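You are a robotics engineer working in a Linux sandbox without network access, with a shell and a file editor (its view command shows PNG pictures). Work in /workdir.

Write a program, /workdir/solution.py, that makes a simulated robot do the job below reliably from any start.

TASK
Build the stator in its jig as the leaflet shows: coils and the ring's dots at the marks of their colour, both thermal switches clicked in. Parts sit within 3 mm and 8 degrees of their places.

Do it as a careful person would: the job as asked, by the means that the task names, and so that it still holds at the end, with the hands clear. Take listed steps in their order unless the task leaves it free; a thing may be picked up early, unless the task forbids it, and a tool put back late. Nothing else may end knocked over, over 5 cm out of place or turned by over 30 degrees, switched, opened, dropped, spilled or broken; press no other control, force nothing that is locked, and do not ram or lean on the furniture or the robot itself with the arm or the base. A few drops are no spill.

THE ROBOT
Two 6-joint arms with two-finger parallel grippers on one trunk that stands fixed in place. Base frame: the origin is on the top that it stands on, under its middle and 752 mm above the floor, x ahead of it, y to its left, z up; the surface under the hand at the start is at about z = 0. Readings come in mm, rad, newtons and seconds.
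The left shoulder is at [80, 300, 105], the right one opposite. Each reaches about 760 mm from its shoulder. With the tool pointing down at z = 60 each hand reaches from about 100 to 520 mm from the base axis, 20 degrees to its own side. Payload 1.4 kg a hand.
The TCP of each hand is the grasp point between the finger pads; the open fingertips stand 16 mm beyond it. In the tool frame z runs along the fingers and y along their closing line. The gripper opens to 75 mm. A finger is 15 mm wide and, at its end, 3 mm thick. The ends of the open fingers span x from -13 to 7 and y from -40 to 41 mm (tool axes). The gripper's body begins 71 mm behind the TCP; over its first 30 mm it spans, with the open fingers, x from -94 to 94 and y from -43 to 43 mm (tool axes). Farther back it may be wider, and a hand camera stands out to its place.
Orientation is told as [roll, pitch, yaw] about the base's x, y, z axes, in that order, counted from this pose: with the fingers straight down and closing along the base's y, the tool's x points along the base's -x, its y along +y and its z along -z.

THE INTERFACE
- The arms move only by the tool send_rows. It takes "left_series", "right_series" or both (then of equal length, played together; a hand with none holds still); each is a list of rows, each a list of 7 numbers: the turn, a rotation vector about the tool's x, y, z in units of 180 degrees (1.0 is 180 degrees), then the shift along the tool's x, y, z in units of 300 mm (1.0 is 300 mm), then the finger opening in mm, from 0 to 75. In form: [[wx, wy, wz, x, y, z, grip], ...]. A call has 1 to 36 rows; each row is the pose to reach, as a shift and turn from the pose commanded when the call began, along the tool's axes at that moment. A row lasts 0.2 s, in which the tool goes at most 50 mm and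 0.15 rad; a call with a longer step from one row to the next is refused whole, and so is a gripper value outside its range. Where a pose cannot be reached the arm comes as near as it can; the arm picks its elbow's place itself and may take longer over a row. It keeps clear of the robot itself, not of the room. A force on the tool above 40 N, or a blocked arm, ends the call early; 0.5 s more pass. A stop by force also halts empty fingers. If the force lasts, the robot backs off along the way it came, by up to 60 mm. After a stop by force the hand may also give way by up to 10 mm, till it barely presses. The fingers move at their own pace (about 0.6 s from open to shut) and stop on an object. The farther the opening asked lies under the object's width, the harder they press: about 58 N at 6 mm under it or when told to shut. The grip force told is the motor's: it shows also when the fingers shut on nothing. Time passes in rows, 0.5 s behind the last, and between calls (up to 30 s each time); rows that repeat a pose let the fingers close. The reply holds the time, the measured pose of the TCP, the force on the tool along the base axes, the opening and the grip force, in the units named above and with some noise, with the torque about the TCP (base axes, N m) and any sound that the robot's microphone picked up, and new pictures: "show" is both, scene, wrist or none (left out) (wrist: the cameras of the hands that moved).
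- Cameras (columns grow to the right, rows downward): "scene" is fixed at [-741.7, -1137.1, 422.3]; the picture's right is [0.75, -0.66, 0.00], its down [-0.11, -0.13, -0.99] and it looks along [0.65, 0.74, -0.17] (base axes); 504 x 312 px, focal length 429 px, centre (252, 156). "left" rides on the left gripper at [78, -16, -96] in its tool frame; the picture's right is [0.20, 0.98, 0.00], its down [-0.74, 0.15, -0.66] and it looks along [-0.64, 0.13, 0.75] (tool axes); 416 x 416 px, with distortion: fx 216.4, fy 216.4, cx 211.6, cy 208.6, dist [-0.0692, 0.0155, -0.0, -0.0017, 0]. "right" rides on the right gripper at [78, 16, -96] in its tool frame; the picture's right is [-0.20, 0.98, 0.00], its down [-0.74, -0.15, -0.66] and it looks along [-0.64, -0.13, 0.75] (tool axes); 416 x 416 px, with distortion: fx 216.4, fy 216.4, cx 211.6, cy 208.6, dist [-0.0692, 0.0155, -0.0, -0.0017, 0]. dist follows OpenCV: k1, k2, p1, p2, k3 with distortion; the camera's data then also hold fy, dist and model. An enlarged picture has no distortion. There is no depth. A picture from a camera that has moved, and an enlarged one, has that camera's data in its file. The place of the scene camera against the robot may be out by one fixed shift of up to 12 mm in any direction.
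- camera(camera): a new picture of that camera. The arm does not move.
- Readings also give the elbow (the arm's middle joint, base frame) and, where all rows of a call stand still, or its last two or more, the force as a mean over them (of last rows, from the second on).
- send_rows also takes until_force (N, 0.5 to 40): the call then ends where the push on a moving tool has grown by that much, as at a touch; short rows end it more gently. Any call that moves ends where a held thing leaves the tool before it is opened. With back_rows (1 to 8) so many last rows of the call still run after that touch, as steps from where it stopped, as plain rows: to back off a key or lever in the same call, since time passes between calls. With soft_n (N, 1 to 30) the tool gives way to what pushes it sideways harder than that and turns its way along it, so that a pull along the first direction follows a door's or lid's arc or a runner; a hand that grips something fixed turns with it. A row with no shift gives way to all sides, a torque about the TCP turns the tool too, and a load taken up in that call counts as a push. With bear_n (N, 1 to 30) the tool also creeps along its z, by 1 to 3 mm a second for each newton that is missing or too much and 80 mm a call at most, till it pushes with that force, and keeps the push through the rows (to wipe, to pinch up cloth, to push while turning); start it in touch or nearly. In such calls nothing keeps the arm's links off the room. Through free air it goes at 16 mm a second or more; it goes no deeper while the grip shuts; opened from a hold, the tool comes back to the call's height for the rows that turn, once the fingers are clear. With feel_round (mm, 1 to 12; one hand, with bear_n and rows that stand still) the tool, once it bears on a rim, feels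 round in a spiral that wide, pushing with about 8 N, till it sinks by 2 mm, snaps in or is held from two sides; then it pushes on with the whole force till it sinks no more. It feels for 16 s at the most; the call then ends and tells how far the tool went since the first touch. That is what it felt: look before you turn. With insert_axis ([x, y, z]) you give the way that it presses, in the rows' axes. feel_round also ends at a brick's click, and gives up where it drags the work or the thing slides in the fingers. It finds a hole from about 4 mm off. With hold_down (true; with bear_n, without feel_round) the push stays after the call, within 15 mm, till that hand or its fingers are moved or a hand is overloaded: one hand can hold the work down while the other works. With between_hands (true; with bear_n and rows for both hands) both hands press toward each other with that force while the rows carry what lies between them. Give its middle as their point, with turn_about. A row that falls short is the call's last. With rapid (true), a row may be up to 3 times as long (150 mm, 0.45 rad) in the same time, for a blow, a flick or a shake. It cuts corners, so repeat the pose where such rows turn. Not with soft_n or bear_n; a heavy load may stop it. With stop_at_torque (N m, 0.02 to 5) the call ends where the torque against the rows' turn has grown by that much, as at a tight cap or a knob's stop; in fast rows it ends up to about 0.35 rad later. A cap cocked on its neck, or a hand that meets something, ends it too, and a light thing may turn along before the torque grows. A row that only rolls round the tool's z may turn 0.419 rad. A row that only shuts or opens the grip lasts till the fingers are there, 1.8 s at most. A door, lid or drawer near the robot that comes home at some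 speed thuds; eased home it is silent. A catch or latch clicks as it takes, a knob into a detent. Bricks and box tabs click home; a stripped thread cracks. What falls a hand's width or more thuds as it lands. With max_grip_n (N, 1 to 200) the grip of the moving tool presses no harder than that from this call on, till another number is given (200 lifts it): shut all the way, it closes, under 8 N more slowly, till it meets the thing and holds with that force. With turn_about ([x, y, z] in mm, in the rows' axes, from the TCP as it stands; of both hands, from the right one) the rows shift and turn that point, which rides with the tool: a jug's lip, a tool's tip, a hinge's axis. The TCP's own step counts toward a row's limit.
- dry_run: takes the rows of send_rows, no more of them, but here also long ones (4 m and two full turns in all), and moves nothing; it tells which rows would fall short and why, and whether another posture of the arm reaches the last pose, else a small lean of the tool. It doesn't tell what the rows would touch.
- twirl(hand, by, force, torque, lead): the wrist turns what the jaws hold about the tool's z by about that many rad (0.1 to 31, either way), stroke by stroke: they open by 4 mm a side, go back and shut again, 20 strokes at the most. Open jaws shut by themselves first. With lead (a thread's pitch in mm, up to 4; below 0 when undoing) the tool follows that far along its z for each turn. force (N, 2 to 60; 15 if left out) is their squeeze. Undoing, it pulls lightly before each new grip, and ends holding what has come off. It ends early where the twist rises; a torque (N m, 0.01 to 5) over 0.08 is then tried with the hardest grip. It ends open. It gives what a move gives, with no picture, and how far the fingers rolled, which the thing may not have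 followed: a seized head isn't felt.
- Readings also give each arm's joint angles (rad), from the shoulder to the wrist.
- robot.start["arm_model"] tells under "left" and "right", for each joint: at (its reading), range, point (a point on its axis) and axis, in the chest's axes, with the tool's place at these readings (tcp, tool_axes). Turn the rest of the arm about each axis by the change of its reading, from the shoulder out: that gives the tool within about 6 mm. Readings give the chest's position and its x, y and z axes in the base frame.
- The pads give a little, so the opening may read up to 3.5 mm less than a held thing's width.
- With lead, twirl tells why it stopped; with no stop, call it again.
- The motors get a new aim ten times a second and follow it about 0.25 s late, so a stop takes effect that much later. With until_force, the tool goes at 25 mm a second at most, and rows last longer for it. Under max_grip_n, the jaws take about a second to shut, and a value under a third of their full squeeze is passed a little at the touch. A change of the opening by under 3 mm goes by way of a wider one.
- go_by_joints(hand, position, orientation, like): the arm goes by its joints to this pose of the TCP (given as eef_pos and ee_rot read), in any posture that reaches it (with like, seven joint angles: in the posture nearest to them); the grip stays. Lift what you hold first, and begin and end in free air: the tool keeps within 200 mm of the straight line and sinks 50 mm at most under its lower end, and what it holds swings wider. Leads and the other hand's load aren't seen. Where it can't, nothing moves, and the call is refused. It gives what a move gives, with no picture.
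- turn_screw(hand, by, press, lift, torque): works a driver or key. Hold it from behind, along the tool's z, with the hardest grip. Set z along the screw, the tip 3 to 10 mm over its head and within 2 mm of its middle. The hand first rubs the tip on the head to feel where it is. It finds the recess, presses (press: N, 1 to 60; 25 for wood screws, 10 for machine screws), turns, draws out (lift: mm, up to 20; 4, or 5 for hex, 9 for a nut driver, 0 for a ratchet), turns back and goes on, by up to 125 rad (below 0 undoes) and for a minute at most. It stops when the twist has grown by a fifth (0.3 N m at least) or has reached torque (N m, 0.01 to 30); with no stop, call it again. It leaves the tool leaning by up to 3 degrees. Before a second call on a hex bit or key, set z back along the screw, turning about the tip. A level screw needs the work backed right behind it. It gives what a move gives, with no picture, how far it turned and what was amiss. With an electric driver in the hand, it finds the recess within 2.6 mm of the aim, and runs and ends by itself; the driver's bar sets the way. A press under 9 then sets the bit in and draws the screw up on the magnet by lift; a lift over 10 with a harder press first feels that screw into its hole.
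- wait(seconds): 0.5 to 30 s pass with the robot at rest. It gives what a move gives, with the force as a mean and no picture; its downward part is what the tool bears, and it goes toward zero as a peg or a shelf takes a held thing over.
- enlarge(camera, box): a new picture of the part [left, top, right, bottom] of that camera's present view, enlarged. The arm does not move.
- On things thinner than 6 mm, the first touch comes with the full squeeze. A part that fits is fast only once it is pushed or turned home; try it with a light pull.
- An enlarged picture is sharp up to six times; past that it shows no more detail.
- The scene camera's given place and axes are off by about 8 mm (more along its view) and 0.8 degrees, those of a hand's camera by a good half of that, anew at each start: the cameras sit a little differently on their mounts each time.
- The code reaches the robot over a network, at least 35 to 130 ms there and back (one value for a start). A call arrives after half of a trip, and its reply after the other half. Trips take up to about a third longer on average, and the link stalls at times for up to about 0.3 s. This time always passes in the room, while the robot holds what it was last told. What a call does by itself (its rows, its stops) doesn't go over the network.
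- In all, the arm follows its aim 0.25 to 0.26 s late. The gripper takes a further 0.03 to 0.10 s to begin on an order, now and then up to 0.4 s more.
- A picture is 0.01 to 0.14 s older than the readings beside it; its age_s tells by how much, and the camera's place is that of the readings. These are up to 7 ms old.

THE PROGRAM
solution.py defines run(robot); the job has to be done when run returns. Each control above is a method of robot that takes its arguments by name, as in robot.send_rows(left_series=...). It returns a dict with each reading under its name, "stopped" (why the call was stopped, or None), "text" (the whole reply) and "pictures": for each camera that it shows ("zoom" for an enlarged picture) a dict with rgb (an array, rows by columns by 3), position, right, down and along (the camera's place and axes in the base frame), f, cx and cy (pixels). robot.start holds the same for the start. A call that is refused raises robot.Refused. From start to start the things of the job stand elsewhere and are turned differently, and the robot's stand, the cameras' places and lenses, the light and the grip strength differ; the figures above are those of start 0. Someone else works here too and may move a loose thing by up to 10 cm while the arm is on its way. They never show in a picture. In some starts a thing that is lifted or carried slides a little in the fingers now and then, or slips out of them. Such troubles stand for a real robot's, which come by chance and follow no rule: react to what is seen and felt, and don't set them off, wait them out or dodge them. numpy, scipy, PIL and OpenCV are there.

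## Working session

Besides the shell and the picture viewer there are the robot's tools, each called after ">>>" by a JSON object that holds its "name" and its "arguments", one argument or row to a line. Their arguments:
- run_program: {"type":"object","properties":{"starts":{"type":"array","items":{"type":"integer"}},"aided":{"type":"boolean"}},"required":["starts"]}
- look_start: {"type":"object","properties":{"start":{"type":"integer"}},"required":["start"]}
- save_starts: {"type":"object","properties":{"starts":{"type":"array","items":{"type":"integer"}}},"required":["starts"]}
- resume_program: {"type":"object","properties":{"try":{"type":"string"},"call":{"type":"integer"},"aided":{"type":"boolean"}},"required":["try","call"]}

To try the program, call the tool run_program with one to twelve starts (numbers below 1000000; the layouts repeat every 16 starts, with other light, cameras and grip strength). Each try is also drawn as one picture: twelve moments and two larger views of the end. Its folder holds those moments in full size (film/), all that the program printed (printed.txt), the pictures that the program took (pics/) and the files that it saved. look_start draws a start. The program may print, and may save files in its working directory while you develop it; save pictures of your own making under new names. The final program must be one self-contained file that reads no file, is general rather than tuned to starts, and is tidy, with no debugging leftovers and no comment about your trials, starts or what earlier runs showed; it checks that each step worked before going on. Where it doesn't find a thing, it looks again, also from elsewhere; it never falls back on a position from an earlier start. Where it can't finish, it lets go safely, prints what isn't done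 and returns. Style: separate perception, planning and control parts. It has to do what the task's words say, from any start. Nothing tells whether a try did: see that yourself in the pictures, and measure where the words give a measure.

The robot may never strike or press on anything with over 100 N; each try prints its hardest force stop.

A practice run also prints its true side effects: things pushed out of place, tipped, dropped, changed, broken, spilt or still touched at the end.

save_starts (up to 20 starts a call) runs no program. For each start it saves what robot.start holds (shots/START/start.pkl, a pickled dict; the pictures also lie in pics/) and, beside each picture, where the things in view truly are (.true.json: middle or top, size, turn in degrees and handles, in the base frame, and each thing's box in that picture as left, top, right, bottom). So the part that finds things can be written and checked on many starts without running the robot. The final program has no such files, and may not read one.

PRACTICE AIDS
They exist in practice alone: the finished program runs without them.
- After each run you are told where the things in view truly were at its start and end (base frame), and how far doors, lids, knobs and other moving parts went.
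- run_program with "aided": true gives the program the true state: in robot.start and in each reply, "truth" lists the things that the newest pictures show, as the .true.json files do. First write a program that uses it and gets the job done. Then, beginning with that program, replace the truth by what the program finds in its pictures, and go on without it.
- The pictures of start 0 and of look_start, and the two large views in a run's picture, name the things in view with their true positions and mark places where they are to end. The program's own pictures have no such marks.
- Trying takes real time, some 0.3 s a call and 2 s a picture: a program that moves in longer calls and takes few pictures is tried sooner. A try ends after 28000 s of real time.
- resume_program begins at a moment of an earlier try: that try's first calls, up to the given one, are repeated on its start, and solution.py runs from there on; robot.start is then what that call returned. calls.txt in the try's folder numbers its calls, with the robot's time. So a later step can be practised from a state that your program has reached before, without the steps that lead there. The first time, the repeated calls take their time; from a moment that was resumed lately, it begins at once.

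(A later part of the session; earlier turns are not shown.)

```bash
cd /workdir && cat src/e_planning.py
```

```text
# ======================================================================================
# Planning
# ======================================================================================

WANTED = {'yoke': 1, 'red': 2, 'yellow': 2, 'blue': 2, 'wedge': 6, 'ring': 1, 'switch': 2}  # in the leaflet's order
JOINT_MARGIN = 0.035
LEAST_ELBOW = 0.55  # leaves some millimetres of reach for corrections
PARKING_RADIUS = 185
WORK_RADIUS = 610  # round the jig; nothing is looked for farther out
REGRIP_COST = 2.0
PAD = np.array([1.0, 0.0, FINGERTIP - 6])  # the point between the pads that a grip is built round


class Grip:
    """A pose of the tool in a part's frame, the part's width there, and how little it is liked."""

    def __init__(self, tool, width, cost, is_sideways):
        self.tool, self.width, self.cost, self.is_sideways = tool, width, cost, is_sideways


def top_grips(point, directions, width, cost=0.0):
    """Grips on a standing part; a direction (degrees) runs across the line along which the fingers close."""
    return [Grip(shift(*point) @ turn(Z, direction * DEG) @ turn(Y, -pitch * DEG) @ frame(DOWN) @ shift(*-PAD), width, cost, False)
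            for direction in directions for pitch in (0, 10, -10, 20, -20, 30, -30, 40, -40, 50, 60)]


def side_grips(point, direction, width, depth, pitches):
    """Grips on a lying part, with the fingertips reaching so deep past its axis; pitches count from that axis."""
    grips = []
    for half, sign, pitch in itertools.product((0, 180), (1, -1), np.array(pitches) * DEG):
        back = 6 * np.sin(pitch) + 5.7 * abs(np.cos(pitch)) - depth
        pose = shift(*point) @ turn(Z, (direction + half) * DEG) @ shift(-sign * back) @ turn(Y, -sign * pitch)
        grips.append(Grip(pose @ frame(DOWN) @ shift(*-PAD), width, 0.5, True))
    return grips


class Sort:
    """How one sort of part is handled.

    symmetry: in how many turns about its axis it looks the same.
    weight, push: in N; push is what seats it.
    rim: how far above its seat it meets the rim of its hole.
    toe, slack, lean: the point that goes in first, how far aside it is set down, and the tilt (degrees) that lowers it.
    snug: the force (N) with which it is then drawn into the corner at its toe.
    rests: for each side that it can rest on, that side's direction and the cost of setting it down so.
    """

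    def __init__(self, body, symmetry, weight, push, rim, grips, rests=(((0, 0, -1), 0),),
                 toe=(0, 0, 0), slack=(0, 0), lean=(0, 0), snug=0):
        self.body, self.symmetry, self.weight, self.push, self.rim, self.snug = body, symmetry, weight, push, rim, snug
        self.toe, self.slack, self.lean = np.array(toe, float), np.array(slack, float), np.array(lean) * DEG
        self.all_grips, self.rests = grips, []
        for down, cost in rests:
            pose = frame(tipped(down, -Z)) @ shift(*-body.centre)
            self.rests.append((shift(z=-lowest([(body, pose)])) @ pose, cost))

    def grips(self):
        return [grip for grip in self.all_grips if gap(hand_bulk(grip.tool, grip.width + 1.5), [(self.body, np.eye(4))], 1) > -1]

    def resting_poses(self, index, step):
        """Poses on the bench at the origin, on one of its sides, in turns that lie a step (degrees) apart."""
        period = 360 if index else 360 / self.symmetry
        return [turn(Z, angle * DEG) @ self.rests[index][0] for angle in np.arange(0, period, step)]

    def entry(self, side):
        """The toe on one side (1 or -1), and the pose from the seat in which the part is set on the rim."""
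        toe = self.toe * (1, side, 1)
        return toe, shift(*self.slack * (1, side), self.rim) @ turn(X, -side * self.lean[1], toe) @ turn(Y, self.lean[0], toe)


RIGHTING, LEVEL = (45, 50, 55, 60, 65, 70), (80, 90, 105, 120)  # pitches that can stand a part up, and others
SORTS = {
    'yoke': Sort(YOKE, 6, weight=6.5, push=4, rim=11, toe=(40, 0, 0), slack=(-4, 0), lean=(2.5, 0), snug=6,
                 grips=[grip for k in range(6) for side in (1, -1)
                        for grip in top_grips(turned(np.array([45.5, 8 * side, 20]), 60 * k), [60 * k - 90 * side], 11)]),
    'coil': Sort(COILS['red'], 1, weight=1.0, push=5, rim=28, toe=(17.4, 6.2, 9.4), slack=(-1.7, -0.8), lean=(0, 2),
                 grips=top_grips((0, 0, 56), (0, 180), 12) + top_grips((0, 0, 56), (90, 270), 18, 1)
                 + side_grips((0, 0, 55.5), 0, 12, 6, RIGHTING + LEVEL) + side_grips((0, 0, 55.5), 90, 18, 2, RIGHTING + LEVEL)
                 + side_grips((4.2, 0, 25), 90, 26.4, 2, (60, 70) + LEVEL),
                 rests=(((0, 0, -1), 0), ((-1, 0, 0), 0), ((-.48, .877, 0), 0), ((-.48, -.877, 0), 0), ((1, 0, 0), 1))),
    'wedge': Sort(WEDGE, 2, weight=0.1, push=5, rim=58,
                  grips=[grip for x in (-8.5, 8.5) for grip in top_grips((x, 0, 55.5), (0, 180), 4.6)]
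                  + side_grips((0, 0, 54), 90, 24.2, 1.7, (58, 62) + RIGHTING + LEVEL) + side_grips((0, 0, 29), 90, 24.2, 1.7, (70, 90, 110))
                  + side_grips((0, 0, 52), 0, 4.6, 0, RIGHTING + LEVEL),
                  rests=(((0, 0, -1), 8), ((0, 1, 0), 0), ((1, 0, 0), 2))),
    'ring': Sort(ring_body(COLOURS * 2), 2, weight=0.6, push=5, rim=6,
                 grips=[grip for y in (-28, 28) for directions, width in (((0, 180), 14.8), ((90, 270), 22.8))
                        for grip in top_grips((0, y, 23.5), directions, width)]),
    'switch': Sort(SWITCH, 2, weight=0.1, push=20, rim=8, toe=(7.9, 3.95, 0), slack=(-2, -1.8), lean=(5, 7),
                   grips=top_grips((0, 0, 21), (0, 180), 7.9)
                   + [grip for direction, width, depth in ((90, 15.8, 3.2), (0, 7.9, 4))
                      for z, pitches in ((19, RIGHTING + LEVEL), (4.5, (125, 130, 135)))
                      for grip in side_grips((0, 0, z), direction, width, depth, pitches)],
                   rests=(((0, 0, -1), 0), ((0, 1, 0), 0), ((1, 0, 0), 0), ((0, 0, 1), np.inf)))}


def sort_of(kind):
    return SORTS['coil' if kind in COLOURS else kind]


class Part:
    """A loose thing, or one that is seated in the jig."""

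    def __init__(self, kind, body, pose):
        self.kind, self.sort, self.body, self.pose = kind, sort_of(kind), body, pose
        self.seated = self.confirmed = self.clicked = False
        self.tolls = {}  # added costs of the ways of holding it that have failed

    @property
    def centre(self):
        return apply(self.pose, self.body.centre)

    @property
    def twins(self):
        """Its pose, and for the yoke also the like pose that brings another of its sides to the toe."""
        return [self.pose] + [self.pose @ turn(Z, 60 * DEG)] * (self.kind == 'yoke')


class Load:
    """A part in the fingers; slip is how it has moved from the planned grip, as a motion about the pads."""

    def __init__(self, part, grip, slip):
        self.part, self.grip, self.slip = part, grip, slip

    @property
    def pose(self):
        return shift(*PAD) @ self.slip @ shift(*-PAD) @ inverse(self.grip.tool)


class Bench:
    """What is known to stand on the bench."""

    def __init__(self):
        self.jig = self.marks = self.rack = self.leaflet = None
        self.parts = []
        self.losses = []  # (kind, point) of the parts that have gone astray
        self.clutter = []  # (body, pose) of things that are no parts

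    def fixed(self):
        jig = None if self.jig is None else (jig_body(self.marks), self.jig)
        return [entry for entry in (jig, self.rack) if entry] + self.clutter

    def low_things(self, *without):
        return self.fixed() + [(part.body, part.pose) for part in self.parts if part not in without]

    def parking(self, side):
        """The bearing at which an idle arm waits: ahead, and turned away from the jig."""
        toward = -90 * DEG if self.jig is None else SIDES[side] * bearing_to(side, self.jig[:3, 3])
        return SIDES[side] * np.clip(toward + 65 * DEG, 12 * DEG, 45 * DEG)

    def tall_things(self, side):
        """What an arm has to pass round: the mast, the other arm and the leaflet."""
        other = 'left' if side == 'right' else 'right'
        parked = shift(*shoulder(other)[:2]) @ turn(Z, self.parking(other))
        return [(MAST, np.eye(4)), (PARKED_ARM, parked)] + [self.leaflet] * bool(self.leaflet)

    def ceiling(self, *without):
        """The height above which hand and load pass over all but the tall things."""
        return max([66.0] + [highest([entry]) for entry in self.low_things(*without)]) + 12

    def is_over_jig(self, point):
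        return apart(point, self.jig[:3, 3]) < 110

    def is_in_bounds(self, hand):
        """Whether a hand stays over the work area, and high up at its border, where other things stand."""
        if self.jig is None:
            return True
        out = np.hypot(*apply(inverse(self.jig), np.vstack([apply(pose, body.corners) for body, pose in hand]))[:, :2].T).max()
        return out < WORK_RADIUS + (40 if lowest(hand) > 112 else -120)

    def strike_off(self, part):
        """Forgets a part that is no longer where it was believed to be."""
        self.parts.remove(part)
        self.losses.append((part.kind, part.centre))

    def missing(self):
        return {kind for kind, count in WANTED.items() if sum(part.kind == kind for part in self.parts) < count}

    def loose(self, kind):
        return [part for part in self.parts if part.kind == kind and not part.seated]

    def seated(self, kind):
        return [part for part in self.parts if part.kind == kind and part.seated]

    def guide(self, kind):
        """The seated part that gives a kind of part its place."""
        return None if kind == 'yoke' else next(iter(self.seated('ring' if kind == 'switch' else 'yoke')), None)

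    def seats(self, kind):
        """The free places of a kind of part, with the turns in which it fits."""
        if kind == 'yoke':
            return [self.jig @ shift(z=9) @ turn(Z, 120 * k * DEG) for k in range(3)]  # the toe between two blocks
        if self.guide(kind) is None:
            return []
        guide, halves = self.guide(kind).pose, (np.eye(4), turn(Z, np.pi))
        foot = guide @ shift(z=-9) @ turn(Z, -round(heading(inverse(self.jig) @ guide) / (60 * DEG)) * 60 * DEG)
        slots = [foot @ turn(Z, 60 * k * DEG) for k in range(6)]
        if kind in COLOURS:
            seats = [slot @ shift(28) for slot, colour in zip(slots, self.marks) if colour == kind]
        elif kind == 'wedge':
            seats = [slot @ turn(Z, 30 * DEG) @ shift(31.5) @ half for slot in slots for half in halves]
        elif kind == 'ring':
            seats = [foot @ shift(z=52) @ half for half in halves]
        else:
            seats = [guide @ end @ shift(0, 28, 16) @ half for end in halves for half in halves]
        return [seat for seat in seats if all(apart(seat[:3, 3], part.pose[:3, 3]) > 10 for part in self.seated(kind))]


# ---- Postures and routes ----

def reach(model, tool, lean=0.0, about=np.zeros(3), margin=JOINT_MARGIN):
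    """Joints for a tool pose, leaning outward about a point of the tool if need be; None if there are none."""
    across = np.cross(unit((tool[:3, 3] - shoulder(model.side)) * (1, 1, 0)), Z)
    for angle in np.arange(0, lean + 1e-6, 2 * DEG):
        joints = model.joints(turn(across, angle, apply(tool, about)) @ tool)
        if room(joints) > margin:
            return joints
    return None


def drawn_back(tool, distance):
    """The tool moved as nearly upward as it can go with a part between its open fingers."""
    return shift(*distance * unit(Z - tool[2, 1] * tool[:3, 1])) @ tool


def bearing_to(side, point):
    return np.arctan2(*(point - shoulder(side))[1::-1])


def looking_at(model, point, distance, bearing, slope, roll=0.0, rise=0.36):
    """The tool pose whose camera sees a point in the clear upper part of its picture."""
    rotation = spin(Z, bearing) @ spin(Y, -slope) @ spin(Z, roll) @ DOWN
    camera = frame(rotation) @ model.mount
    return frame(rotation, point - apply(camera, distance * unit(np.array([0, -rise, 1]))))


def is_roomy(model, bench, joints, margin=8.0):
    """Whether the open hand stands above the low things and clear of the tall ones and of the robot."""
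    if room(joints) < JOINT_MARGIN or self_gap(joints, 75) < 12:
        return False
    hand = hand_bulk(model.tool(joints), 75)
    return (lowest(hand) > bench.ceiling() + margin - 12 and bench.is_in_bounds(hand)
            and gap(hand, bench.tall_things(model.side), margin + 10) >= margin + 10)


def overlook(model, bearing, radius, roll=0.0):
    """Joints from which the camera looks over the bench."""
    position = shoulder(model.side) * (1, 1, 0) + spin(Z, bearing) @ (radius, 0, 150)
    return reach(model, frame(spin(Z, bearing + roll) @ DOWN, position), 30 * DEG)


def viewpoints(model, bench, point, distance, offsets=(0, 0.8, -0.8, 1.6, -1.6)):
    """Joints from which the camera sees a point from above, each from another side."""
    for offset in offsets:
        for rise, slope, share in itertools.product((0.36, 0.7, 0.1), (0, 0.2, 0.4, 0.6, 0.8), (1, 0.8, 1.25)):
            tool = looking_at(model, point, share * distance, bearing_to(model.side, point) + offset, slope, rise=rise)
            joints = model.joints(tool)
            if is_roomy(model, bench, joints):
                yield joints
                break


def calibration_poses(model, bench, count):
    """Joints with the jig in view that tell the most about the arm's errors, in a short round."""
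    random, centre, options = np.random.default_rng(0), bench.jig[:3, 3], []
    for _ in range(1500):
        tool = looking_at(model, centre, random.uniform(200, 380), bearing_to(model.side, centre) + random.uniform(-1.5, 1.5),
                          random.uniform(-0.2, 0.6), random.uniform(-1.6, 1.6))
        joints = model.joints(shift(*random.uniform(-20, 20, 2)) @ tool)
        if len(options) < 120 and room(joints) > 0.08 and is_roomy(model, bench, joints, 35):
            eye = unit(model.camera(joints)[:3, 3] - centre)
            if eye[2] > 0.6:
                slope = model.sensitivity(joints, 0.0, centre) * model.SPREAD
                options.append((joints, slope / np.array([.3, .3, .3, .0015, .0015, .0015])[:, None]))
    information, chosen = np.eye(len(model.SPREAD)), []
    while options and len(chosen) < count:
        gains = [np.linalg.slogdet(information + slope.T @ slope)[1] for _, slope in options]
        joints, slope = options.pop(int(np.argmax(gains)))
        information += slope.T @ slope
        chosen.append(joints)
    return chosen[:1] + sorted(chosen[1:], key=lambda joints: joints[5])


def route(model, bench, start, goal, opening, load=None):
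    """Joint waypoints from start to goal that pass over the low things and round the tall ones, or None."""
    def bulk(joints):
        tool = model.tool(joints)
        return hand_bulk(tool, opening) + ([(load.part.body, tool @ load.pose)] if load else [])

    def raised(joints, extra=0.0):
        steps = [joints]
        for _ in range(12):
            missing = ceiling + extra - lowest(bulk(steps[-1]))
            if missing < 1:
                break
            tool = shift(z=min(missing + 1, 25)) @ model.tool(steps[-1])
            inward = unit((shoulder(model.side) - tool[:3, 3]) * (1, 1, 0))
            pivot, least = load.pose[:3, 3] if load else PAD, min(8, self_gap(steps[-1], opening))
            options = (reach(model, shift(*pull * inward) @ tool, 20 * DEG, pivot) for pull in (0, 4, -4, 10, -10, 20, -20))
            steps.append(next((joints for joints in options if joints is not None and self_gap(joints, opening) >= least), steps[-1]))
        return steps

    @functools.cache
    def is_free(first, second):
        a, b = nodes[first], nodes[second]
        for joints in np.linspace(a, b, int(abs(b - a).max() / 0.06) + 3)[1:-1]:
            scene = bulk(joints)
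            spare = 12 * min(1, abs(joints - a).max() / 0.3, abs(joints - b).max() / 0.3)  # the ends may lie nearer
            if lowest(scene) < floor or self_gap(joints, opening) < spare + nearest or gap(scene, tall, 13) < spare:
                return False
        return True

    ceiling, tall = bench.ceiling(load and load.part), bench.tall_things(model.side)
    up, down = raised(start), raised(goal)[::-1]
    nodes = [up[-1], down[0]]
    floor = min(ceiling - 6, *(lowest(bulk(joints)) - 3 for joints in nodes))
    nearest = min(0, *(self_gap(joints, opening) - 2 for joints in nodes))
    if is_free(0, 1):
        return up[1:] + down
    bearings = -SIDES[model.side] * np.linspace(start[0], goal[0], 3)
    bearings = [*bearings, bearings.min() - 0.4, bearings.max() + 0.4]
    rolls = {round(SIDES[model.side] * joints[5], 2) for joints in (start, goal, 0 * goal)}
    detours = [overlook(model, *station) for station in itertools.product(bearings, (150, 200, 290, 380), rolls)]
    detours = [joints for joints in detours if joints is not None and bench.is_in_bounds(hand_bulk(model.tool(joints), opening))]
    nodes += [raised(joints, 25)[-1] for joints in nodes + detours if self_gap(joints, opening) > nearest]
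    lengths = np.array([[0.3 + np.linalg.norm(a - b) for a in nodes] for b in nodes])
    while True:
        distances, previous = dijkstra(lengths, indices=1, return_predecessors=True)
        if np.isinf(distances[0]):
            return None
        path = [0]
        while path[-1] != 1:
            path.append(previous[path[-1]])
        blocked = next((edge for edge in itertools.pairwise(path) if not is_free(*sorted(edge))), None)
        if blocked is None:
            return up[1:] + [nodes[index] for index in path[1:-1]] + down
        lengths[blocked] = lengths[blocked[::-1]] = np.inf


# ---- Choosing grips and carries ----

def posture_cost(model, tool, opening, lean=10 * DEG):
    """Cost of bringing the tool to a pose, by its tilt, its view, and how near the arm comes to its limits.

    lean: how far the tool may lean on its way there.
    """
    tilt = np.arccos(np.clip(-tool[2, 2], -1, 1)) / DEG
    if tilt > 72 or apart(tool[:3, 3], shoulder(model.side)) > 760 or lowest(hand_bulk(tool, opening)) < 0:
        return np.inf
    cost = tilt / 40 + (tilt / 42) ** 2 + 2 * max(0, (tool @ model.mount)[2, 2] + 0.45)
    for pose, allowed in ((tool, 0), (drawn_back(tool, 30), lean)):
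        joints = reach(model, pose, allowed, PAD)
        if joints is None or joints[2] < LEAST_ELBOW or (spare := self_gap(joints, opening)) < 2:
            return np.inf
        cost += 0.05 / room(joints) + (7 / spare) ** 2
    return cost


def clearance_cost(bench, side, others, tool, opening):
    """Cost of the open hand's nearness to other things; only the fingertips may come right down to the bench."""
    hand = hand_bulk(tool, opening)
    least = min(gap(hand, others, 6), gap(hand, bench.tall_things(side), 12) - 6, lowest(hand[2:]) - 1)
    if abs(tool[2, 1]) > 0.15:
        least = gap(hand_bulk(drawn_back(tool, 25), opening), others, least)
    return np.inf if least < 0.5 else 3 / least - 0.5


def widest_opening(bench, part, tool, width):
    """How far the fingers can open round a part without coming near another thing."""
    others = bench.low_things(part)
    hands = ((spare, hand_scene(tool, width + spare)) for spare in (20, 16, 12, 9, 7))
    return width + next((spare for spare, hand in hands if gap(hand, others, 2) >= 2 and lowest(hand) > -1), 5)


class Stand:
    """A pose that a part is taken from or brought to, with the cost of each way (arm and grip) of holding it there."""

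    def __init__(self, models, bench, part, pose, others, toll=0.0, is_seat=False):
        self.bench, self.part, self.pose, self.others, self.is_seat = bench, part, pose, others, is_seat
        self.spare = 4 if is_seat else 10
        self.ways = list(itertools.product(models, part.sort.grips))
        self.costs = np.array([posture_cost(models[side], pose @ grip.tool, grip.width + self.spare, 0 if is_seat else 10 * DEG)
                               + (grip.cost + toll) / 2 + 5 * (is_seat and grip.is_sideways) for side, grip in self.ways])
        self.lifts = {}  # for the ways whose clearance has been reckoned: how far above this pose the part is let go

    def reckon_clearance(self, way):
        side, grip = self.ways[way]
        lifts = [lift for lift in (0, 10, 20, 30) if lift == 0 or self.is_seat and grip.is_sideways and lift < self.part.sort.rim - 15]
        cost, self.lifts[way] = min((lift / 10 + clearance_cost(self.bench, side, self.others, shift(z=lift) @ self.pose @ grip.tool,
                                                                grip.width + self.spare), lift) for lift in lifts)
        self.costs[way] += cost


class Move:
    """One carry, to a seat or to a place on the bench; its cost covers all carries up to the seat."""

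    def __init__(self, cost, start, way, goal):
        self.cost, self.part, self.start, self.goal = cost, start.part, start.pose, goal.pose
        self.way, (self.side, self.grip) = way, start.ways[way]
        self.is_final, self.lift = goal.is_seat, goal.lifts[way]


def cheapest_move(starts, seats, stops=()):
    """The first carry of the cheapest chain from one of some starts, by way of stops on the bench, to a seat; or None."""
    goals = [*seats, *stops]
    while True:
        table = np.array([goal.costs for goal in goals])
        onward = np.r_[np.zeros(len(seats)), np.full(len(stops), np.inf)]
        for _ in range(3 if stops else 0):
            onward[len(seats):] = (table + (table + onward[:, None]).min(0)).min(1)[len(seats):] + REGRIP_COST
        by_way = (table + onward[:, None]).min(0)
        stand = min(starts, key=lambda start: (start.costs + by_way).min())
        cost, carries = (stand.costs + by_way).min(), []
        if np.isinf(cost):
            return None
        while not stand.is_seat:
            way = (stand.costs + by_way).argmin()
            carries.append((stand, way, goals[(table[:, way] + onward).argmin()]))
            stand = carries[-1][2]
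        unsure = [(stand, way) for start, way, goal in carries for stand in (start, goal) if way not in stand.lifts]
        if not unsure:
            return Move(cost, *carries[0])
        unsure[0][0].reckon_clearance(unsure[0][1])


def free_places(bench, part):
    """Places on the bench where a part can be set down, well apart, those near the jig first."""
    clearing = Body([(prism(circle(part.body.radius + 22, 12), 0, 60), 'bench', 0)])
    others = bench.low_things() + bench.tall_things('left') + bench.tall_things('right')
    grid = itertools.product(np.arange(140, 560, 20), np.arange(-440, 441, 20))
    chosen = []
    for place in sorted(grid, key=lambda place: apart(place, bench.jig[:3, 3])):
        if all(apart(place, other) > 90 for other in chosen) and gap([(clearing, shift(*place))], others, 1) >= 1:
            chosen.append(place)
            yield shift(*place)


def next_move(models, bench, kind):
    """The next carry for a kind of part: into a seat if that can be done well, else by way of the bench."""
    parts = [part for part in bench.loose(kind) if bench.is_over_jig(part.centre)] or bench.loose(kind)
    starts = [Stand(models, bench, part, pose, bench.low_things(part)) for part in parts for pose in part.twins]
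    for start in starts:
        for way, toll in start.part.tolls.items():
            start.costs[way] += toll
    seats = [Stand(models, bench, parts[0], pose, bench.low_things(*parts), is_seat=True) for pose in bench.seats(kind)]
    if len(starts) == len(seats) == 2:  # the first of a pair should leave the second a seat that it can take
        plans = [[cheapest_move([start], [seat]) for start, seat in zip(starts, order)] for order in (seats, seats[::-1])]
        moves = min(plans, key=lambda plan: sum(move.cost if move else 20 for move in plan))
        move = min(filter(None, moves), key=lambda move: move.cost, default=None)
    else:
        move = cheapest_move(starts, seats)
    if move and move.cost < 7:
        return move
    sort, stops, places = parts[0].sort, [], list(itertools.islice(free_places(bench, parts[0]), 10))
    rounds = [(place, [0]) for place in places] + [(place, range(1, len(sort.rests))) for place in places]
    for count, (place, sides) in enumerate(rounds):
        stops += [Stand(models, bench, parts[0], place @ pose, bench.low_things(), sort.rests[index][1])
                  for index in sides if sort.rests[index][1] < np.inf for pose in sort.resting_poses(index, 45)]
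        move = cheapest_move(starts, seats, stops)
        if move and move.cost < 7 + count:
            break
    return move


def parking_pose(model, bench, load):
    """Where and how a part in the fingers can be set on the bench, or None."""
    sort, opening = load.part.sort, load.grip.width + 10
    for place in itertools.islice(free_places(bench, load.part), 20):
        options = []
        for index, (_, toll) in enumerate(sort.rests):
            for angle in np.arange(0, 360, 30) * DEG:
                goal = place @ turn(Z, angle) @ sort.rests[index][0]
                options.append((toll + 3 * bool(index), goal))
        hanging = turn(Z, bearing_to(model.side, place[:3, 3])) @ frame(DOWN) @ load.pose  # to be laid down anyhow
        options.append((15, place @ shift(z=-lowest([(load.part.body, hanging)] + hand_scene(frame(DOWN), 0))) @ hanging))
        options = [(toll + posture_cost(model, goal @ inverse(load.pose), opening), goal) for toll, goal in options]
        for cost, goal in sorted(options, key=lambda option: option[0]):
            if cost < np.inf and clearance_cost(bench, model.side, bench.low_things(load.part), goal @ inverse(load.pose), opening) < 2:
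                return goal
    return None


def eased(goal, load):
    """A pose on the bench, tipped a little if the hand would else meet the bench before the part does."""
    hinge, options = (goal @ inverse(load.pose))[:3, 1], []
    for angle in np.array([0, 3, -3, 6, -6, 9, -9, 12, -12]) * DEG:
        pose = turn(hinge, angle, apply(goal, load.part.body.centre)) @ goal
        pose = shift(z=-lowest([(load.part.body, pose)])) @ pose
        options.append((min(4, lowest(hand_bulk(pose @ inverse(load.pose), load.grip.width + 10)[2:])), pose))
    return max(options, key=lambda option: option[0])[1]


def pressing_way(models, bench, part):
    """The arm and the grip in whose pose a seated part is best pressed down."""
    stand = Stand(models, bench, part, part.pose, bench.low_things(part), is_seat=True)
    while (way := stand.costs.argmin()) not in stand.lifts:
        stand.reckon_clearance(way)
    return stand.ways[way]
```

```bash
cd /workdir && cat src/f_control.py; sed -n 1,260p src/g_job.py
```

```text
# ======================================================================================
# Control
# ======================================================================================

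FRICTION = np.array([0.3, 0.5, 0.45, 0.4, 0.4, 0.35]) * DEG  # how far a moving joint trails its command
STIFFNESS = np.array([80, 80, 80, 10, 10, 10])  # N m per rad
SHAKE = np.array([0.4, 0.65, -0.65, 0.45, 0.5, -0.48]) * DEG


class Failure(Exception):
    """A step did not work."""


class Arm:
    """One arm, led by joint angles. Rows count from the last command, so that command is kept track of."""

    def __init__(self, robot, side):
        self.robot, self.side, self.reply = robot, side, robot.start
        self.opening, self.balance = 75.0, np.ones(3)
        self.load = self.pressed = None  # what it holds, and the part that it last gripped or pressed on
        self.trim, self.arrivals = np.array([0, 0, -0.2, 0, 0, 0]) * DEG, 3  # what the joints fall short by, on average
        self.lens = robot.start['pictures'][side]
        self.model = ArmModel(side, inverse(self._tool_reading()) @ camera_reading(self.lens))
        self.command = self.joints
        self.anchor()

    def _tool_reading(self):
        rotation = Rotation.from_euler('xyz', self.reply[self.side + '_ee_rot']).as_matrix()
        return frame(rotation @ DOWN, self.reply[self.side + '_eef_pos'])

    def _joints_at(self, tool):
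        joints = backward(self.side, tool)
        return np.delete(self.reply[self.side + '_joint angles'], 2) if joints is None else joints

    @property
    def joints(self):
        return self._joints_at(self._tool_reading())

    @property
    def tool(self):
        return self.model.tool(self.joints, self.command - self.holding(self.joints))

    @property
    def width(self):
        return self.reply[self.side + '_width']

    @property
    def is_empty(self):
        return self.width < 1.5

    def pushing(self, joints, point, force):
        """How far the commands must lead the joints for a force (N, base axes) at a point of the tool."""
        tool, points, axes = chain(self.side, joints)
        return np.cross(axes, apply(tool, point) - points) @ force / 1000 / STIFFNESS

    def holding(self, joints, share=1.0):
        """The command that holds the arm, and a share of its load's weight, at some joint angles."""
        if not self.load:
            return joints + self.trim
        part = self.load.part
        return joints + self.trim + self.pushing(joints, apply(self.load.pose, part.body.centre), share * part.sort.weight * Z)

    def anchor(self):
        """Commands the pose that the arm stands in, so that the command is known again."""
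        self.command = np.clip(self.holding(self.joints), JOINT_LOW + 0.01, JOINT_HIGH - 0.01)
        tool = forward(self.side, self.command)
        with contextlib.suppress(self.robot.Refused):
            self.reply = self.robot.go_by_joints(
                hand=self.side, position=tool[:3, 3].tolist(), like=np.insert(self.command, 2, 0).tolist(),
                orientation=Rotation.from_matrix(tool[:3, :3] @ DOWN).as_euler('xyz').tolist())

    def play(self, commands, opening=None):
        """Sends one row for each joint command; steps that are too long for a row are split."""
        self.opening = self.opening if opening is None else float(np.clip(opening, 0, 75))
        path, last = [], self.command
        for goal in np.clip(commands, JOINT_LOW + 0.004, JOINT_HIGH - 0.004):
            for count in itertools.count(1):
                steps = np.linspace(last, goal, count + 1)
                tools = [forward(self.side, joints) for joints in steps]
                if all(np.linalg.norm(a[:3, 3] - b[:3, 3]) < 42 and angle_between(a, b) < 0.135 for a, b in zip(tools, tools[1:])):
                    break
            path += zip(steps[1:], tools[1:])
            last = goal
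        for first in range(0, len(path), 36):
            origin = inverse(forward(self.side, self.command))
            twists = [to_twist(origin @ tool) for _, tool in path[first:first + 36]]
            rows = [[*(twist[3:] / np.pi).tolist(), *(twist[:3] / 300).tolist(), self.opening] for twist in twists]
            try:
                self.reply = self.robot.send_rows(**{self.side + '_series': rows})
            except self.robot.Refused as refusal:
                raise Failure(refusal) from None
            self.command = path[first + len(rows) - 1][0]
            if self.pressed and 'snap' in str(self.reply.get('heard')):
                self.pressed.clicked = True
            trouble = self.reply['stopped'] or ('out of reach' in self.reply['text'] and 'the arm fell short')
            if trouble:
                self.anchor()
                raise Failure(trouble)
            if self.load and self.is_empty:
                raise Failure('it has left the fingers')

    def shaken(self, joints, strength=2.0, count=10):
        """Commands that swing round a goal and die away: friction then holds the joints close to it."""
        sizes = np.linspace(strength, 0.45, count) * (-1) ** np.arange(count)
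        return [self.holding(joints) + SHAKE * size for size in np.repeat(sizes, 2)] + [self.holding(joints)]

    def go(self, waypoints, opening=None, shake=0.0):
        """Passes through joint waypoints and ends near the last one, the nearer the more it shakes there."""
        steps = np.diff([self.joints] + list(waypoints), axis=0)
        commands = [self.holding(joints) + FRICTION * np.tanh(step / (0.2 * DEG)) for joints, step in zip(waypoints, steps)]
        self.play(commands + (self.shaken(waypoints[-1], shake) if shake else commands[-1:]), opening)
        if shake and not (self.load and self.load.part.sort.weight > 2):
            self.arrivals += 1
            self.trim += np.clip(waypoints[-1] - self.joints, -0.5 * DEG, 0.5 * DEG) / min(self.arrivals, 10)
        if shake >= 1.5: ARRIVALS.append((self.side, waypoints[-1], self.joints, shake, bool(self.load)))  #dbg

    def joints_for(self, tool, about=PAD):
        """Joints for a tool pose; near the wrist's limit the tool leans about one of its points."""
        joints = reach(self.model, tool, 20 * DEG, about, 0.015)
        joints = self.model.joints(tool) if joints is None else joints
        if room(joints) < -0.06:
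            raise Failure('out of reach')
        return joints

    def slide(self, start, goal, pace, about=PAD):
        """Moves the tool along a line, by so many mm a swing, with a dither that takes the friction out."""
        count = int(np.ceil(np.linalg.norm(goal[:3, 3] - start[:3, 3]) / pace / 2)) * 2 + 2
        twist, commands = to_twist(inverse(start) @ goal), []
        for k in range(1, count + 1):
            joints = self.joints_for(start @ from_twist(twist * k / count), about)
            commands += [self.holding(joints) + SHAKE * 1.1 * (-1) ** (k + 1)] * 2
        self.play(commands + self.shaken(joints, 1.2, 6))

    def bear(self, joints, point, forces, dither=0.0):
        """Stays sprung to some joint angles and adds a force at a point of the tool, one for each row."""
        self.play([self.holding(joints) + self.pushing(joints, point, force) + SHAKE * dither * (-1) ** (k // 2) * (k < len(forces) - 1)
                   for k, force in enumerate(forces)])

    def draw_back(self, distance):
        """Takes the open fingers off a part, with care over the first stretch."""
        start = self.tool
        self.slide(start, drawn_back(start, 12), 4)
        self.go([self.joints_for(drawn_back(start, step)) for step in np.linspace(18, distance, 3)])

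    def set_fingers(self, opening):
        self.play([self.command] * 5, opening)

    def look(self, point=None, size=None):
        """A picture of the whole view, or an enlarged one of a patch of that size (mm) round a point."""
        if point is None:
            return self._picture(self.robot.camera(camera=self.side)['pictures'][self.side])
        lens = Picture(self.lens, self.tool @ self.model.mount, 1)
        half = np.clip(size / 2 * lens.scale(point), 35, lens.size.min() / 2)
        middle = np.clip(lens.project(point), half, lens.size - half)
        box_ = [int(edge) for edge in np.r_[middle - half, middle + half]]
        return self._picture(self.robot.enlarge(camera=self.side, box=box_)['pictures']['zoom'])

    def _picture(self, data):
        picture = Picture(data, np.eye(4), self.balance)
        picture.data, picture.opening = data, self.width
        picture.joints = self._joints_at(camera_reading(data) @ inverse(self.model.nominal_mount))
        picture.lead = self.command - self.holding(picture.joints)
        return self.pose_picture(picture)

    def pose_picture(self, picture):
        """Gives one of this arm's pictures the poses of the camera and the hand, by the present model."""
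        picture.pose = self.model.camera(picture.joints, picture.lead)
        picture.eye, picture.tool = picture.pose[:3, 3], picture.pose @ inverse(self.model.mount)
        picture.hand = hand_scene(picture.tool, picture.opening)
        return picture


# ======================================================================================
# The job
# ======================================================================================

NUDGES = twist_grid(np.arange(-6, 6.1), np.arange(-6, 6.1), 0, 0, 0, np.arange(-6, 6.1, 2) * DEG)
PRESS = (.3, .6, 1, 1, 1, 1, 1, 1, 1)  # the share of the full push, row by row
SNUG = [(.2, 4), (.4, 4), (.6, 4), (.8, 4), *[(1, 4)] * 5, (.7, 5), (.5, 6), *[(.3, 7)] * 4]  # the share of the pull, and the push


class Cell:
    """The robot at its bench: moves the arms about and keeps the picture of the bench up to date."""

    def __init__(self, robot):
        self.arms = {side: Arm(robot, side) for side in SIDES}
        self.bench = Bench()
        self.busy = set(SIDES)  # the arms that are not parked

    @property
    def models(self):
        return {side: arm.model for side, arm in self.arms.items()}

    @property
    def arms_in_turn(self):
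        return sorted(self.arms.values(), key=lambda arm: arm.side not in self.busy)

    def body_of(self, kind):
        return {'yoke': YOKE, 'wedge': WEDGE, 'switch': SWITCH, 'ring': ring_body(self.bench.marks), **COILS}[kind]

    # ---- Getting about ----

    def travel(self, arm, goal, opening=None, shake=0.0):
        """Takes an arm to some joint angles, once the other one is out of the way."""
        for side in self.busy - {arm.side}:
            self.park(self.arms[side])
        self.busy.add(arm.side)
        self._follow_route(arm, goal, opening, shake)

    def park(self, arm):
        if arm.side in self.busy:
            self._follow_route(arm, overlook(arm.model, self.bench.parking(arm.side), PARKING_RADIUS))
            self.busy.remove(arm.side)

    def _follow_route(self, arm, goal, opening=None, shake=0.0):
        waypoints = route(arm.model, self.bench, arm.joints, goal, max(opening or 0, arm.width), arm.load)
        if waypoints is None:
            raise Failure('no free way')
        if opening is not None and opening > arm.width + 3 and lowest(hand_scene(arm.tool, 0)) < self.bench.ceiling() - 8:
            arm.go(waypoints[:3])
            waypoints = waypoints[2:] or waypoints[-1:]
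        arm.go(waypoints, opening, shake)

    def visit(self, arm, stations):
        """Takes the open hand to each of some joint angles that it can get to, and yields there."""
        for joints in stations:
            try:
                self.travel(arm, joints, 75)
            except Failure as failure:
                print(' visit', failure)  #dbg
                continue
            yield

    # ---- Finding things ----

    def set_up(self):
        """Finds the jig and the leaflet, and calibrates both arms."""
        bench, sweep, sightings = self.bench, [], []

        def repose():
            for arm, picture in sweep:
                arm.pose_picture(picture)
            return [picture for _, picture in sweep]

        def sight(arm, picture):
            found = find_jig(picture, (bench.jig, bench.marks))
            if found:
                sightings.append((arm.side, picture.joints, picture.lead, inverse(picture.pose) @ found[1], found[3]))
                bench.jig = calibrate(self.models, sightings, bench.jig)

        for arm in self.arms.values():
            pictures = []
            for bearing, opening in ((-5, 75), (-50, 40), (-32, 75), (-15, 20), (20, 60)):
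                arm.go([overlook(arm.model, SIDES[arm.side] * bearing * DEG, 170)], opening)
                pictures.append(arm.look())
            arm.balance = white_balance([picture.data for picture in pictures])
            for picture in pictures:
                picture.rgb *= arm.balance
            arm.model.mount = fit_mount(pictures, arm.model.mount)
            sweep += [(arm, picture) for picture in pictures]
        bench.leaflet = find_leaflet(repose())
        finds = [find_jig(picture) for picture in repose()]
        for radius, arm, bearing in itertools.product((300, 400), self.arms.values(), (-50, -25, 0)):
            joints = overlook(arm.model, SIDES[arm.side] * bearing * DEG, radius)
            for _ in self.visit(arm, [joints] if not any(finds) and is_roomy(arm.model, bench, joints, 25) else []):
                sweep.append((arm, arm.look()))
                finds.append(find_jig(sweep[-1][1]))
        if not any(finds):
            raise Failure('the jig is nowhere to be seen')
        _, pose, bench.marks, _ = max(filter(None, finds), key=lambda entry: entry[0])
        bench.jig, self.busy = shift(pose[0, 3], pose[1, 3], PLATE_TOP) @ turn(Z, heading(pose)), set(SIDES)
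        for arm, picture in sweep:
            repose()
            sight(arm, picture)
        bench.leaflet = find_leaflet(repose())
        for arm in self.arms.values():
            for _ in self.visit(arm, calibration_poses(arm.model, bench, 10)):
                sight(arm, arm.look(bench.jig[:3, 3], 230))
        bench.leaflet = find_leaflet(repose())
        print('jig', bench.jig[:3, 3], heading(bench.jig) / DEG, ''.join(s[0][0] for s in sightings), bench.leaflet and bench.leaflet[1][:3, 3])  #dbg

    def clues(self, arm):
        """What the arm's view hints at and is not known: (kind, point, heading or None)."""
        bench, picture = self.bench, arm.look()
        known = bench.low_things() + bench.tall_things(arm.side) + picture.hand
        outlines = [clue for clue in dark_outlines(picture, picture.hand) if cast(known, picture.eye, unit(clue[1] - picture.eye)[None])[3][0] < 0]
        return [clue for clue in colour_patches(picture, known) + outlines if apart(clue[1], bench.jig[:3, 3]) < WORK_RADIUS]

    def identify(self, arm, kind, point, angle):
        """Looks for a kind of thing that stands near a point: its pose, and how sure that is."""
        if kind == 'rack':
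            bodies, size = [(RACK, np.eye(4))] + [(WEDGE, slot) for slot in RACK_SLOTS], 340
            poses, span, shown = [turn(Z, angle + k * 2.5 * DEG) for k in range(-3, 4)], 55, 1.0
        else:
            bodies, size = [(self.body_of(kind), np.eye(4))], 2 * self.body_of(kind).radius + 50
            poses, span, shown = sort_of(kind).resting_poses(0, 7.5 if kind == 'yoke' else 12), 27, 0.5
        pose, sureness = locate(arm.look(point, size), bodies, poses, point, span, self.bench.low_things(), shown)
        print(kind, point, pose[:3, 3], round(heading(pose) / DEG), round(sureness, 2))  #dbg
        return pose, sureness

    def take_stock(self, arm):
        """Notes the rack and the standing parts that show in the arm's view; goes nearer to what is doubtful."""
        bench, clues, doubts = self.bench, self.clues(arm), []
        eye, count = (arm.tool @ arm.model.mount)[:3, 3], len(bench.parts)

        def is_news(kind, point):
            fresh = [(part.body, part.pose) for part in bench.parts[count:]]
            return ((bench.rack is None if kind == 'rack' else kind in bench.missing() - {'wedge'})
                    and cast(fresh, eye, unit(point - eye)[None])[3][0] < 0
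                    and all(apart(point, part.centre) > 25 for part in bench.parts) and apart(point, bench.jig[:3, 3]) > 90)

        def note(kind, pose):
            if kind == 'rack':
                bench.rack = RACK, pose
                bench.parts += [Part('wedge', WEDGE, pose @ slot) for slot in RACK_SLOTS]
            elif all(apart(pose[:3, 3], part.pose[:3, 3]) > 15 for part in bench.parts):
                bench.parts.append(Part(kind, self.body_of(kind), pose))

        for kind, point, angle in clues:
            if is_news(kind, point):
                pose, sureness = self.identify(arm, kind, point, angle)
                if sureness > (0.88 if kind == 'rack' else 0.55):
                    note(kind, pose)
                elif sureness > 0.2:
                    doubts.append((kind, point, pose, sureness))
        for kind, point, pose, sureness in doubts:
            if is_news(kind, point):
                place = np.r_[pose[:2, 3], point[2]]
                for _ in self.visit(arm, itertools.islice(viewpoints(arm.model, bench, place, 300 if kind == 'rack' else 220), 1)):
                    pose, sureness = self.identify(arm, kind, place, heading(pose))
                if sureness > 0.47:
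                    note(kind, pose)

    def rounds(self, is_needed):
        """Takes the arms over the bench, first near and then far, for as long as that is needed; yields each at each station."""
        for stations in ([(-5, 170), (35, 170), (35, 330), (0, 330), (-35, 330), (-45, 170), (-80, 170)],
                         [(75, 170), (120, 160), (-120, 160), (-160, 160), (-65, 300), (-20, 430), (15, 430)]):
            for arm in self.arms_in_turn:
                for bearing, radius in stations:
                    joints = overlook(arm.model, SIDES[arm.side] * bearing * DEG, radius)
                    if is_needed() and is_roomy(arm.model, self.bench, joints):
                        yield from (arm for _ in self.visit(arm, [joints]))

    def survey(self):
        for arm in self.rounds(self.bench.missing):
            self.take_stock(arm)

    def examine(self, arm, kind, point):
        """Looks from two sides for a part that may lie anyhow near a point, or have fallen into a seat; notes it."""
        bench, body, sort = self.bench, self.body_of(kind), sort_of(kind)
        for arm in sorted(self.arms.values(), key=lambda other: other is not arm):
            stations = list(itertools.islice(viewpoints(arm.model, bench, point, 210, (0.9, -0.9, 0, 1.6, -1.6)), 2))
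            if len(stations) == 2:
                break
        pictures = [arm.look(point, 2 * body.radius + 90) for _ in self.visit(arm, stations)]
        if len(pictures) < 2:
            return
        seats = [seat for seat in bench.seats(kind) if apart(seat[:3, 3], point) < 40]
        resting = [pose for index in range(len(sort.rests)) for pose in sort.resting_poses(index, 12)]
        most_tilt = np.pi if len(sort.rests) > 1 else 55 * DEG
        pose, sureness = max([locate_anyhow(pictures, body, resting, most_tilt, point, bench.low_things())]
                             + [locate_over_seat(pictures, body, seat, sort.rim + 2, bench.low_things()) for seat in seats],
                             key=lambda entry: entry[1])
        print(' examine', kind, point, sureness, pose is not None and (apply(pose, body.centre), pose[2, :3], heading(pose) / DEG), arm.robot.n)  #dbg
        if sureness > 0.45:
            part = Part(kind, body, by_its_nose(pictures, pose) if kind == 'wedge' else pose)
            for seat in seats:
                error = to_twist(inverse(seat) @ pose)
                if np.hypot(*error[:2]) < 2.5 and error[2] < sort.rim - 3 and np.linalg.norm(error[3:]) < 6 * DEG:
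                    part.pose, part.seated = seat, True
            bench.parts.append(part)

    def search(self, kind):
        """Looks for the parts that have gone astray, first round the point where the last one was."""
        bench, examined = self.bench, []
        spot = bench.losses[-1][1] if bench.losses else bench.jig[:3, 3]

        def wanted():
            return bench.missing() & {kind, *(lost for lost, _ in bench.losses)}

        def follow_clues(arm):
            clues = sorted(self.clues(arm), key=lambda clue: apart(clue[1], spot))
            for lost, point, _ in [clue for clue in clues if clue[0] in wanted()][:4]:
                is_known = any(part.kind == lost and np.linalg.norm(point - part.centre) < part.body.radius for part in bench.parts[count:])
                if lost in wanted() and not is_known and all(lost != other or apart(point, place) > 20 for other, place in examined):
                    examined.append((lost, point))
                    self.examine(arm, lost, point)

        count, checked = len(bench.parts), set()
        for arm in self.arms_in_turn:
            stations = itertools.islice(viewpoints(arm.model, bench, spot * (1, 1, 0), 290), 3)
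            for _ in self.visit(arm, (joints for joints in stations if wanted())):
                for part in [part for part in bench.parts[:count] if not part.seated and apart(part.centre, spot) < 120]:
                    if part not in checked and self.is_in_view(arm, part):
                        checked.add(part)
                        if not self.inspect(arm, part):
                            bench.strike_off(part)
                            count -= 1
                follow_clues(arm)
                if kind in wanted() and bench.is_over_jig(spot) and None not in checked:
                    checked.add(None)
                    self.examine(arm, kind, min([spot] + [apply(seat, self.body_of(kind).centre) for seat in bench.seats(kind)],
                                                key=lambda point: apart(point, spot) + 60 * (point is spot)))
        for arm in self.rounds(wanted):
            follow_clues(arm)
        bench.losses = [loss for loss in bench.losses if loss[0] in bench.missing()]
        if kind in bench.missing():
            raise Failure('it is nowhere to be seen')

    # ---- Measuring ----

    def is_in_view(self, arm, part):
        tool = arm.tool
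        lens = Picture(arm.lens, tool @ arm.model.mount, 1)
        return colour_agreement(lens, [(part.body, part.pose)], hand_scene(tool, arm.width) + self.bench.low_things(part))[1] > 0.65

    def inspect(self, arm, part):
        """Corrects the pose of a loose part in the arm's view; tells whether it was there."""
        picture, origin = arm.look(part.centre, 2 * part.body.radius + 30), shift(*part.centre)
        view = picture, origin, [(part.body, inverse(origin) @ part.pose)], picture.hand + self.bench.low_things(part)
        motion, share = search_edges(view, NUDGES, certainty(2.5, 2.5, .25, .0015, .0015, .04), 0.002)
        print(' inspect', round(share, 2), tw(motion))  #dbg
        if share > 0.52:
            part.pose = origin @ motion @ inverse(origin) @ part.pose
        return share > 0.52

    def find_again(self, arm, part):
        """Makes sure of a loose part's pose; one that is not there is struck off."""
        if self.inspect(arm, part):
            return
        picture = arm.look(part.centre, 2 * part.body.radius + 50)
        poses = [turn(Z, angle * DEG) @ part.pose for angle in range(0, 360, 12)]
```

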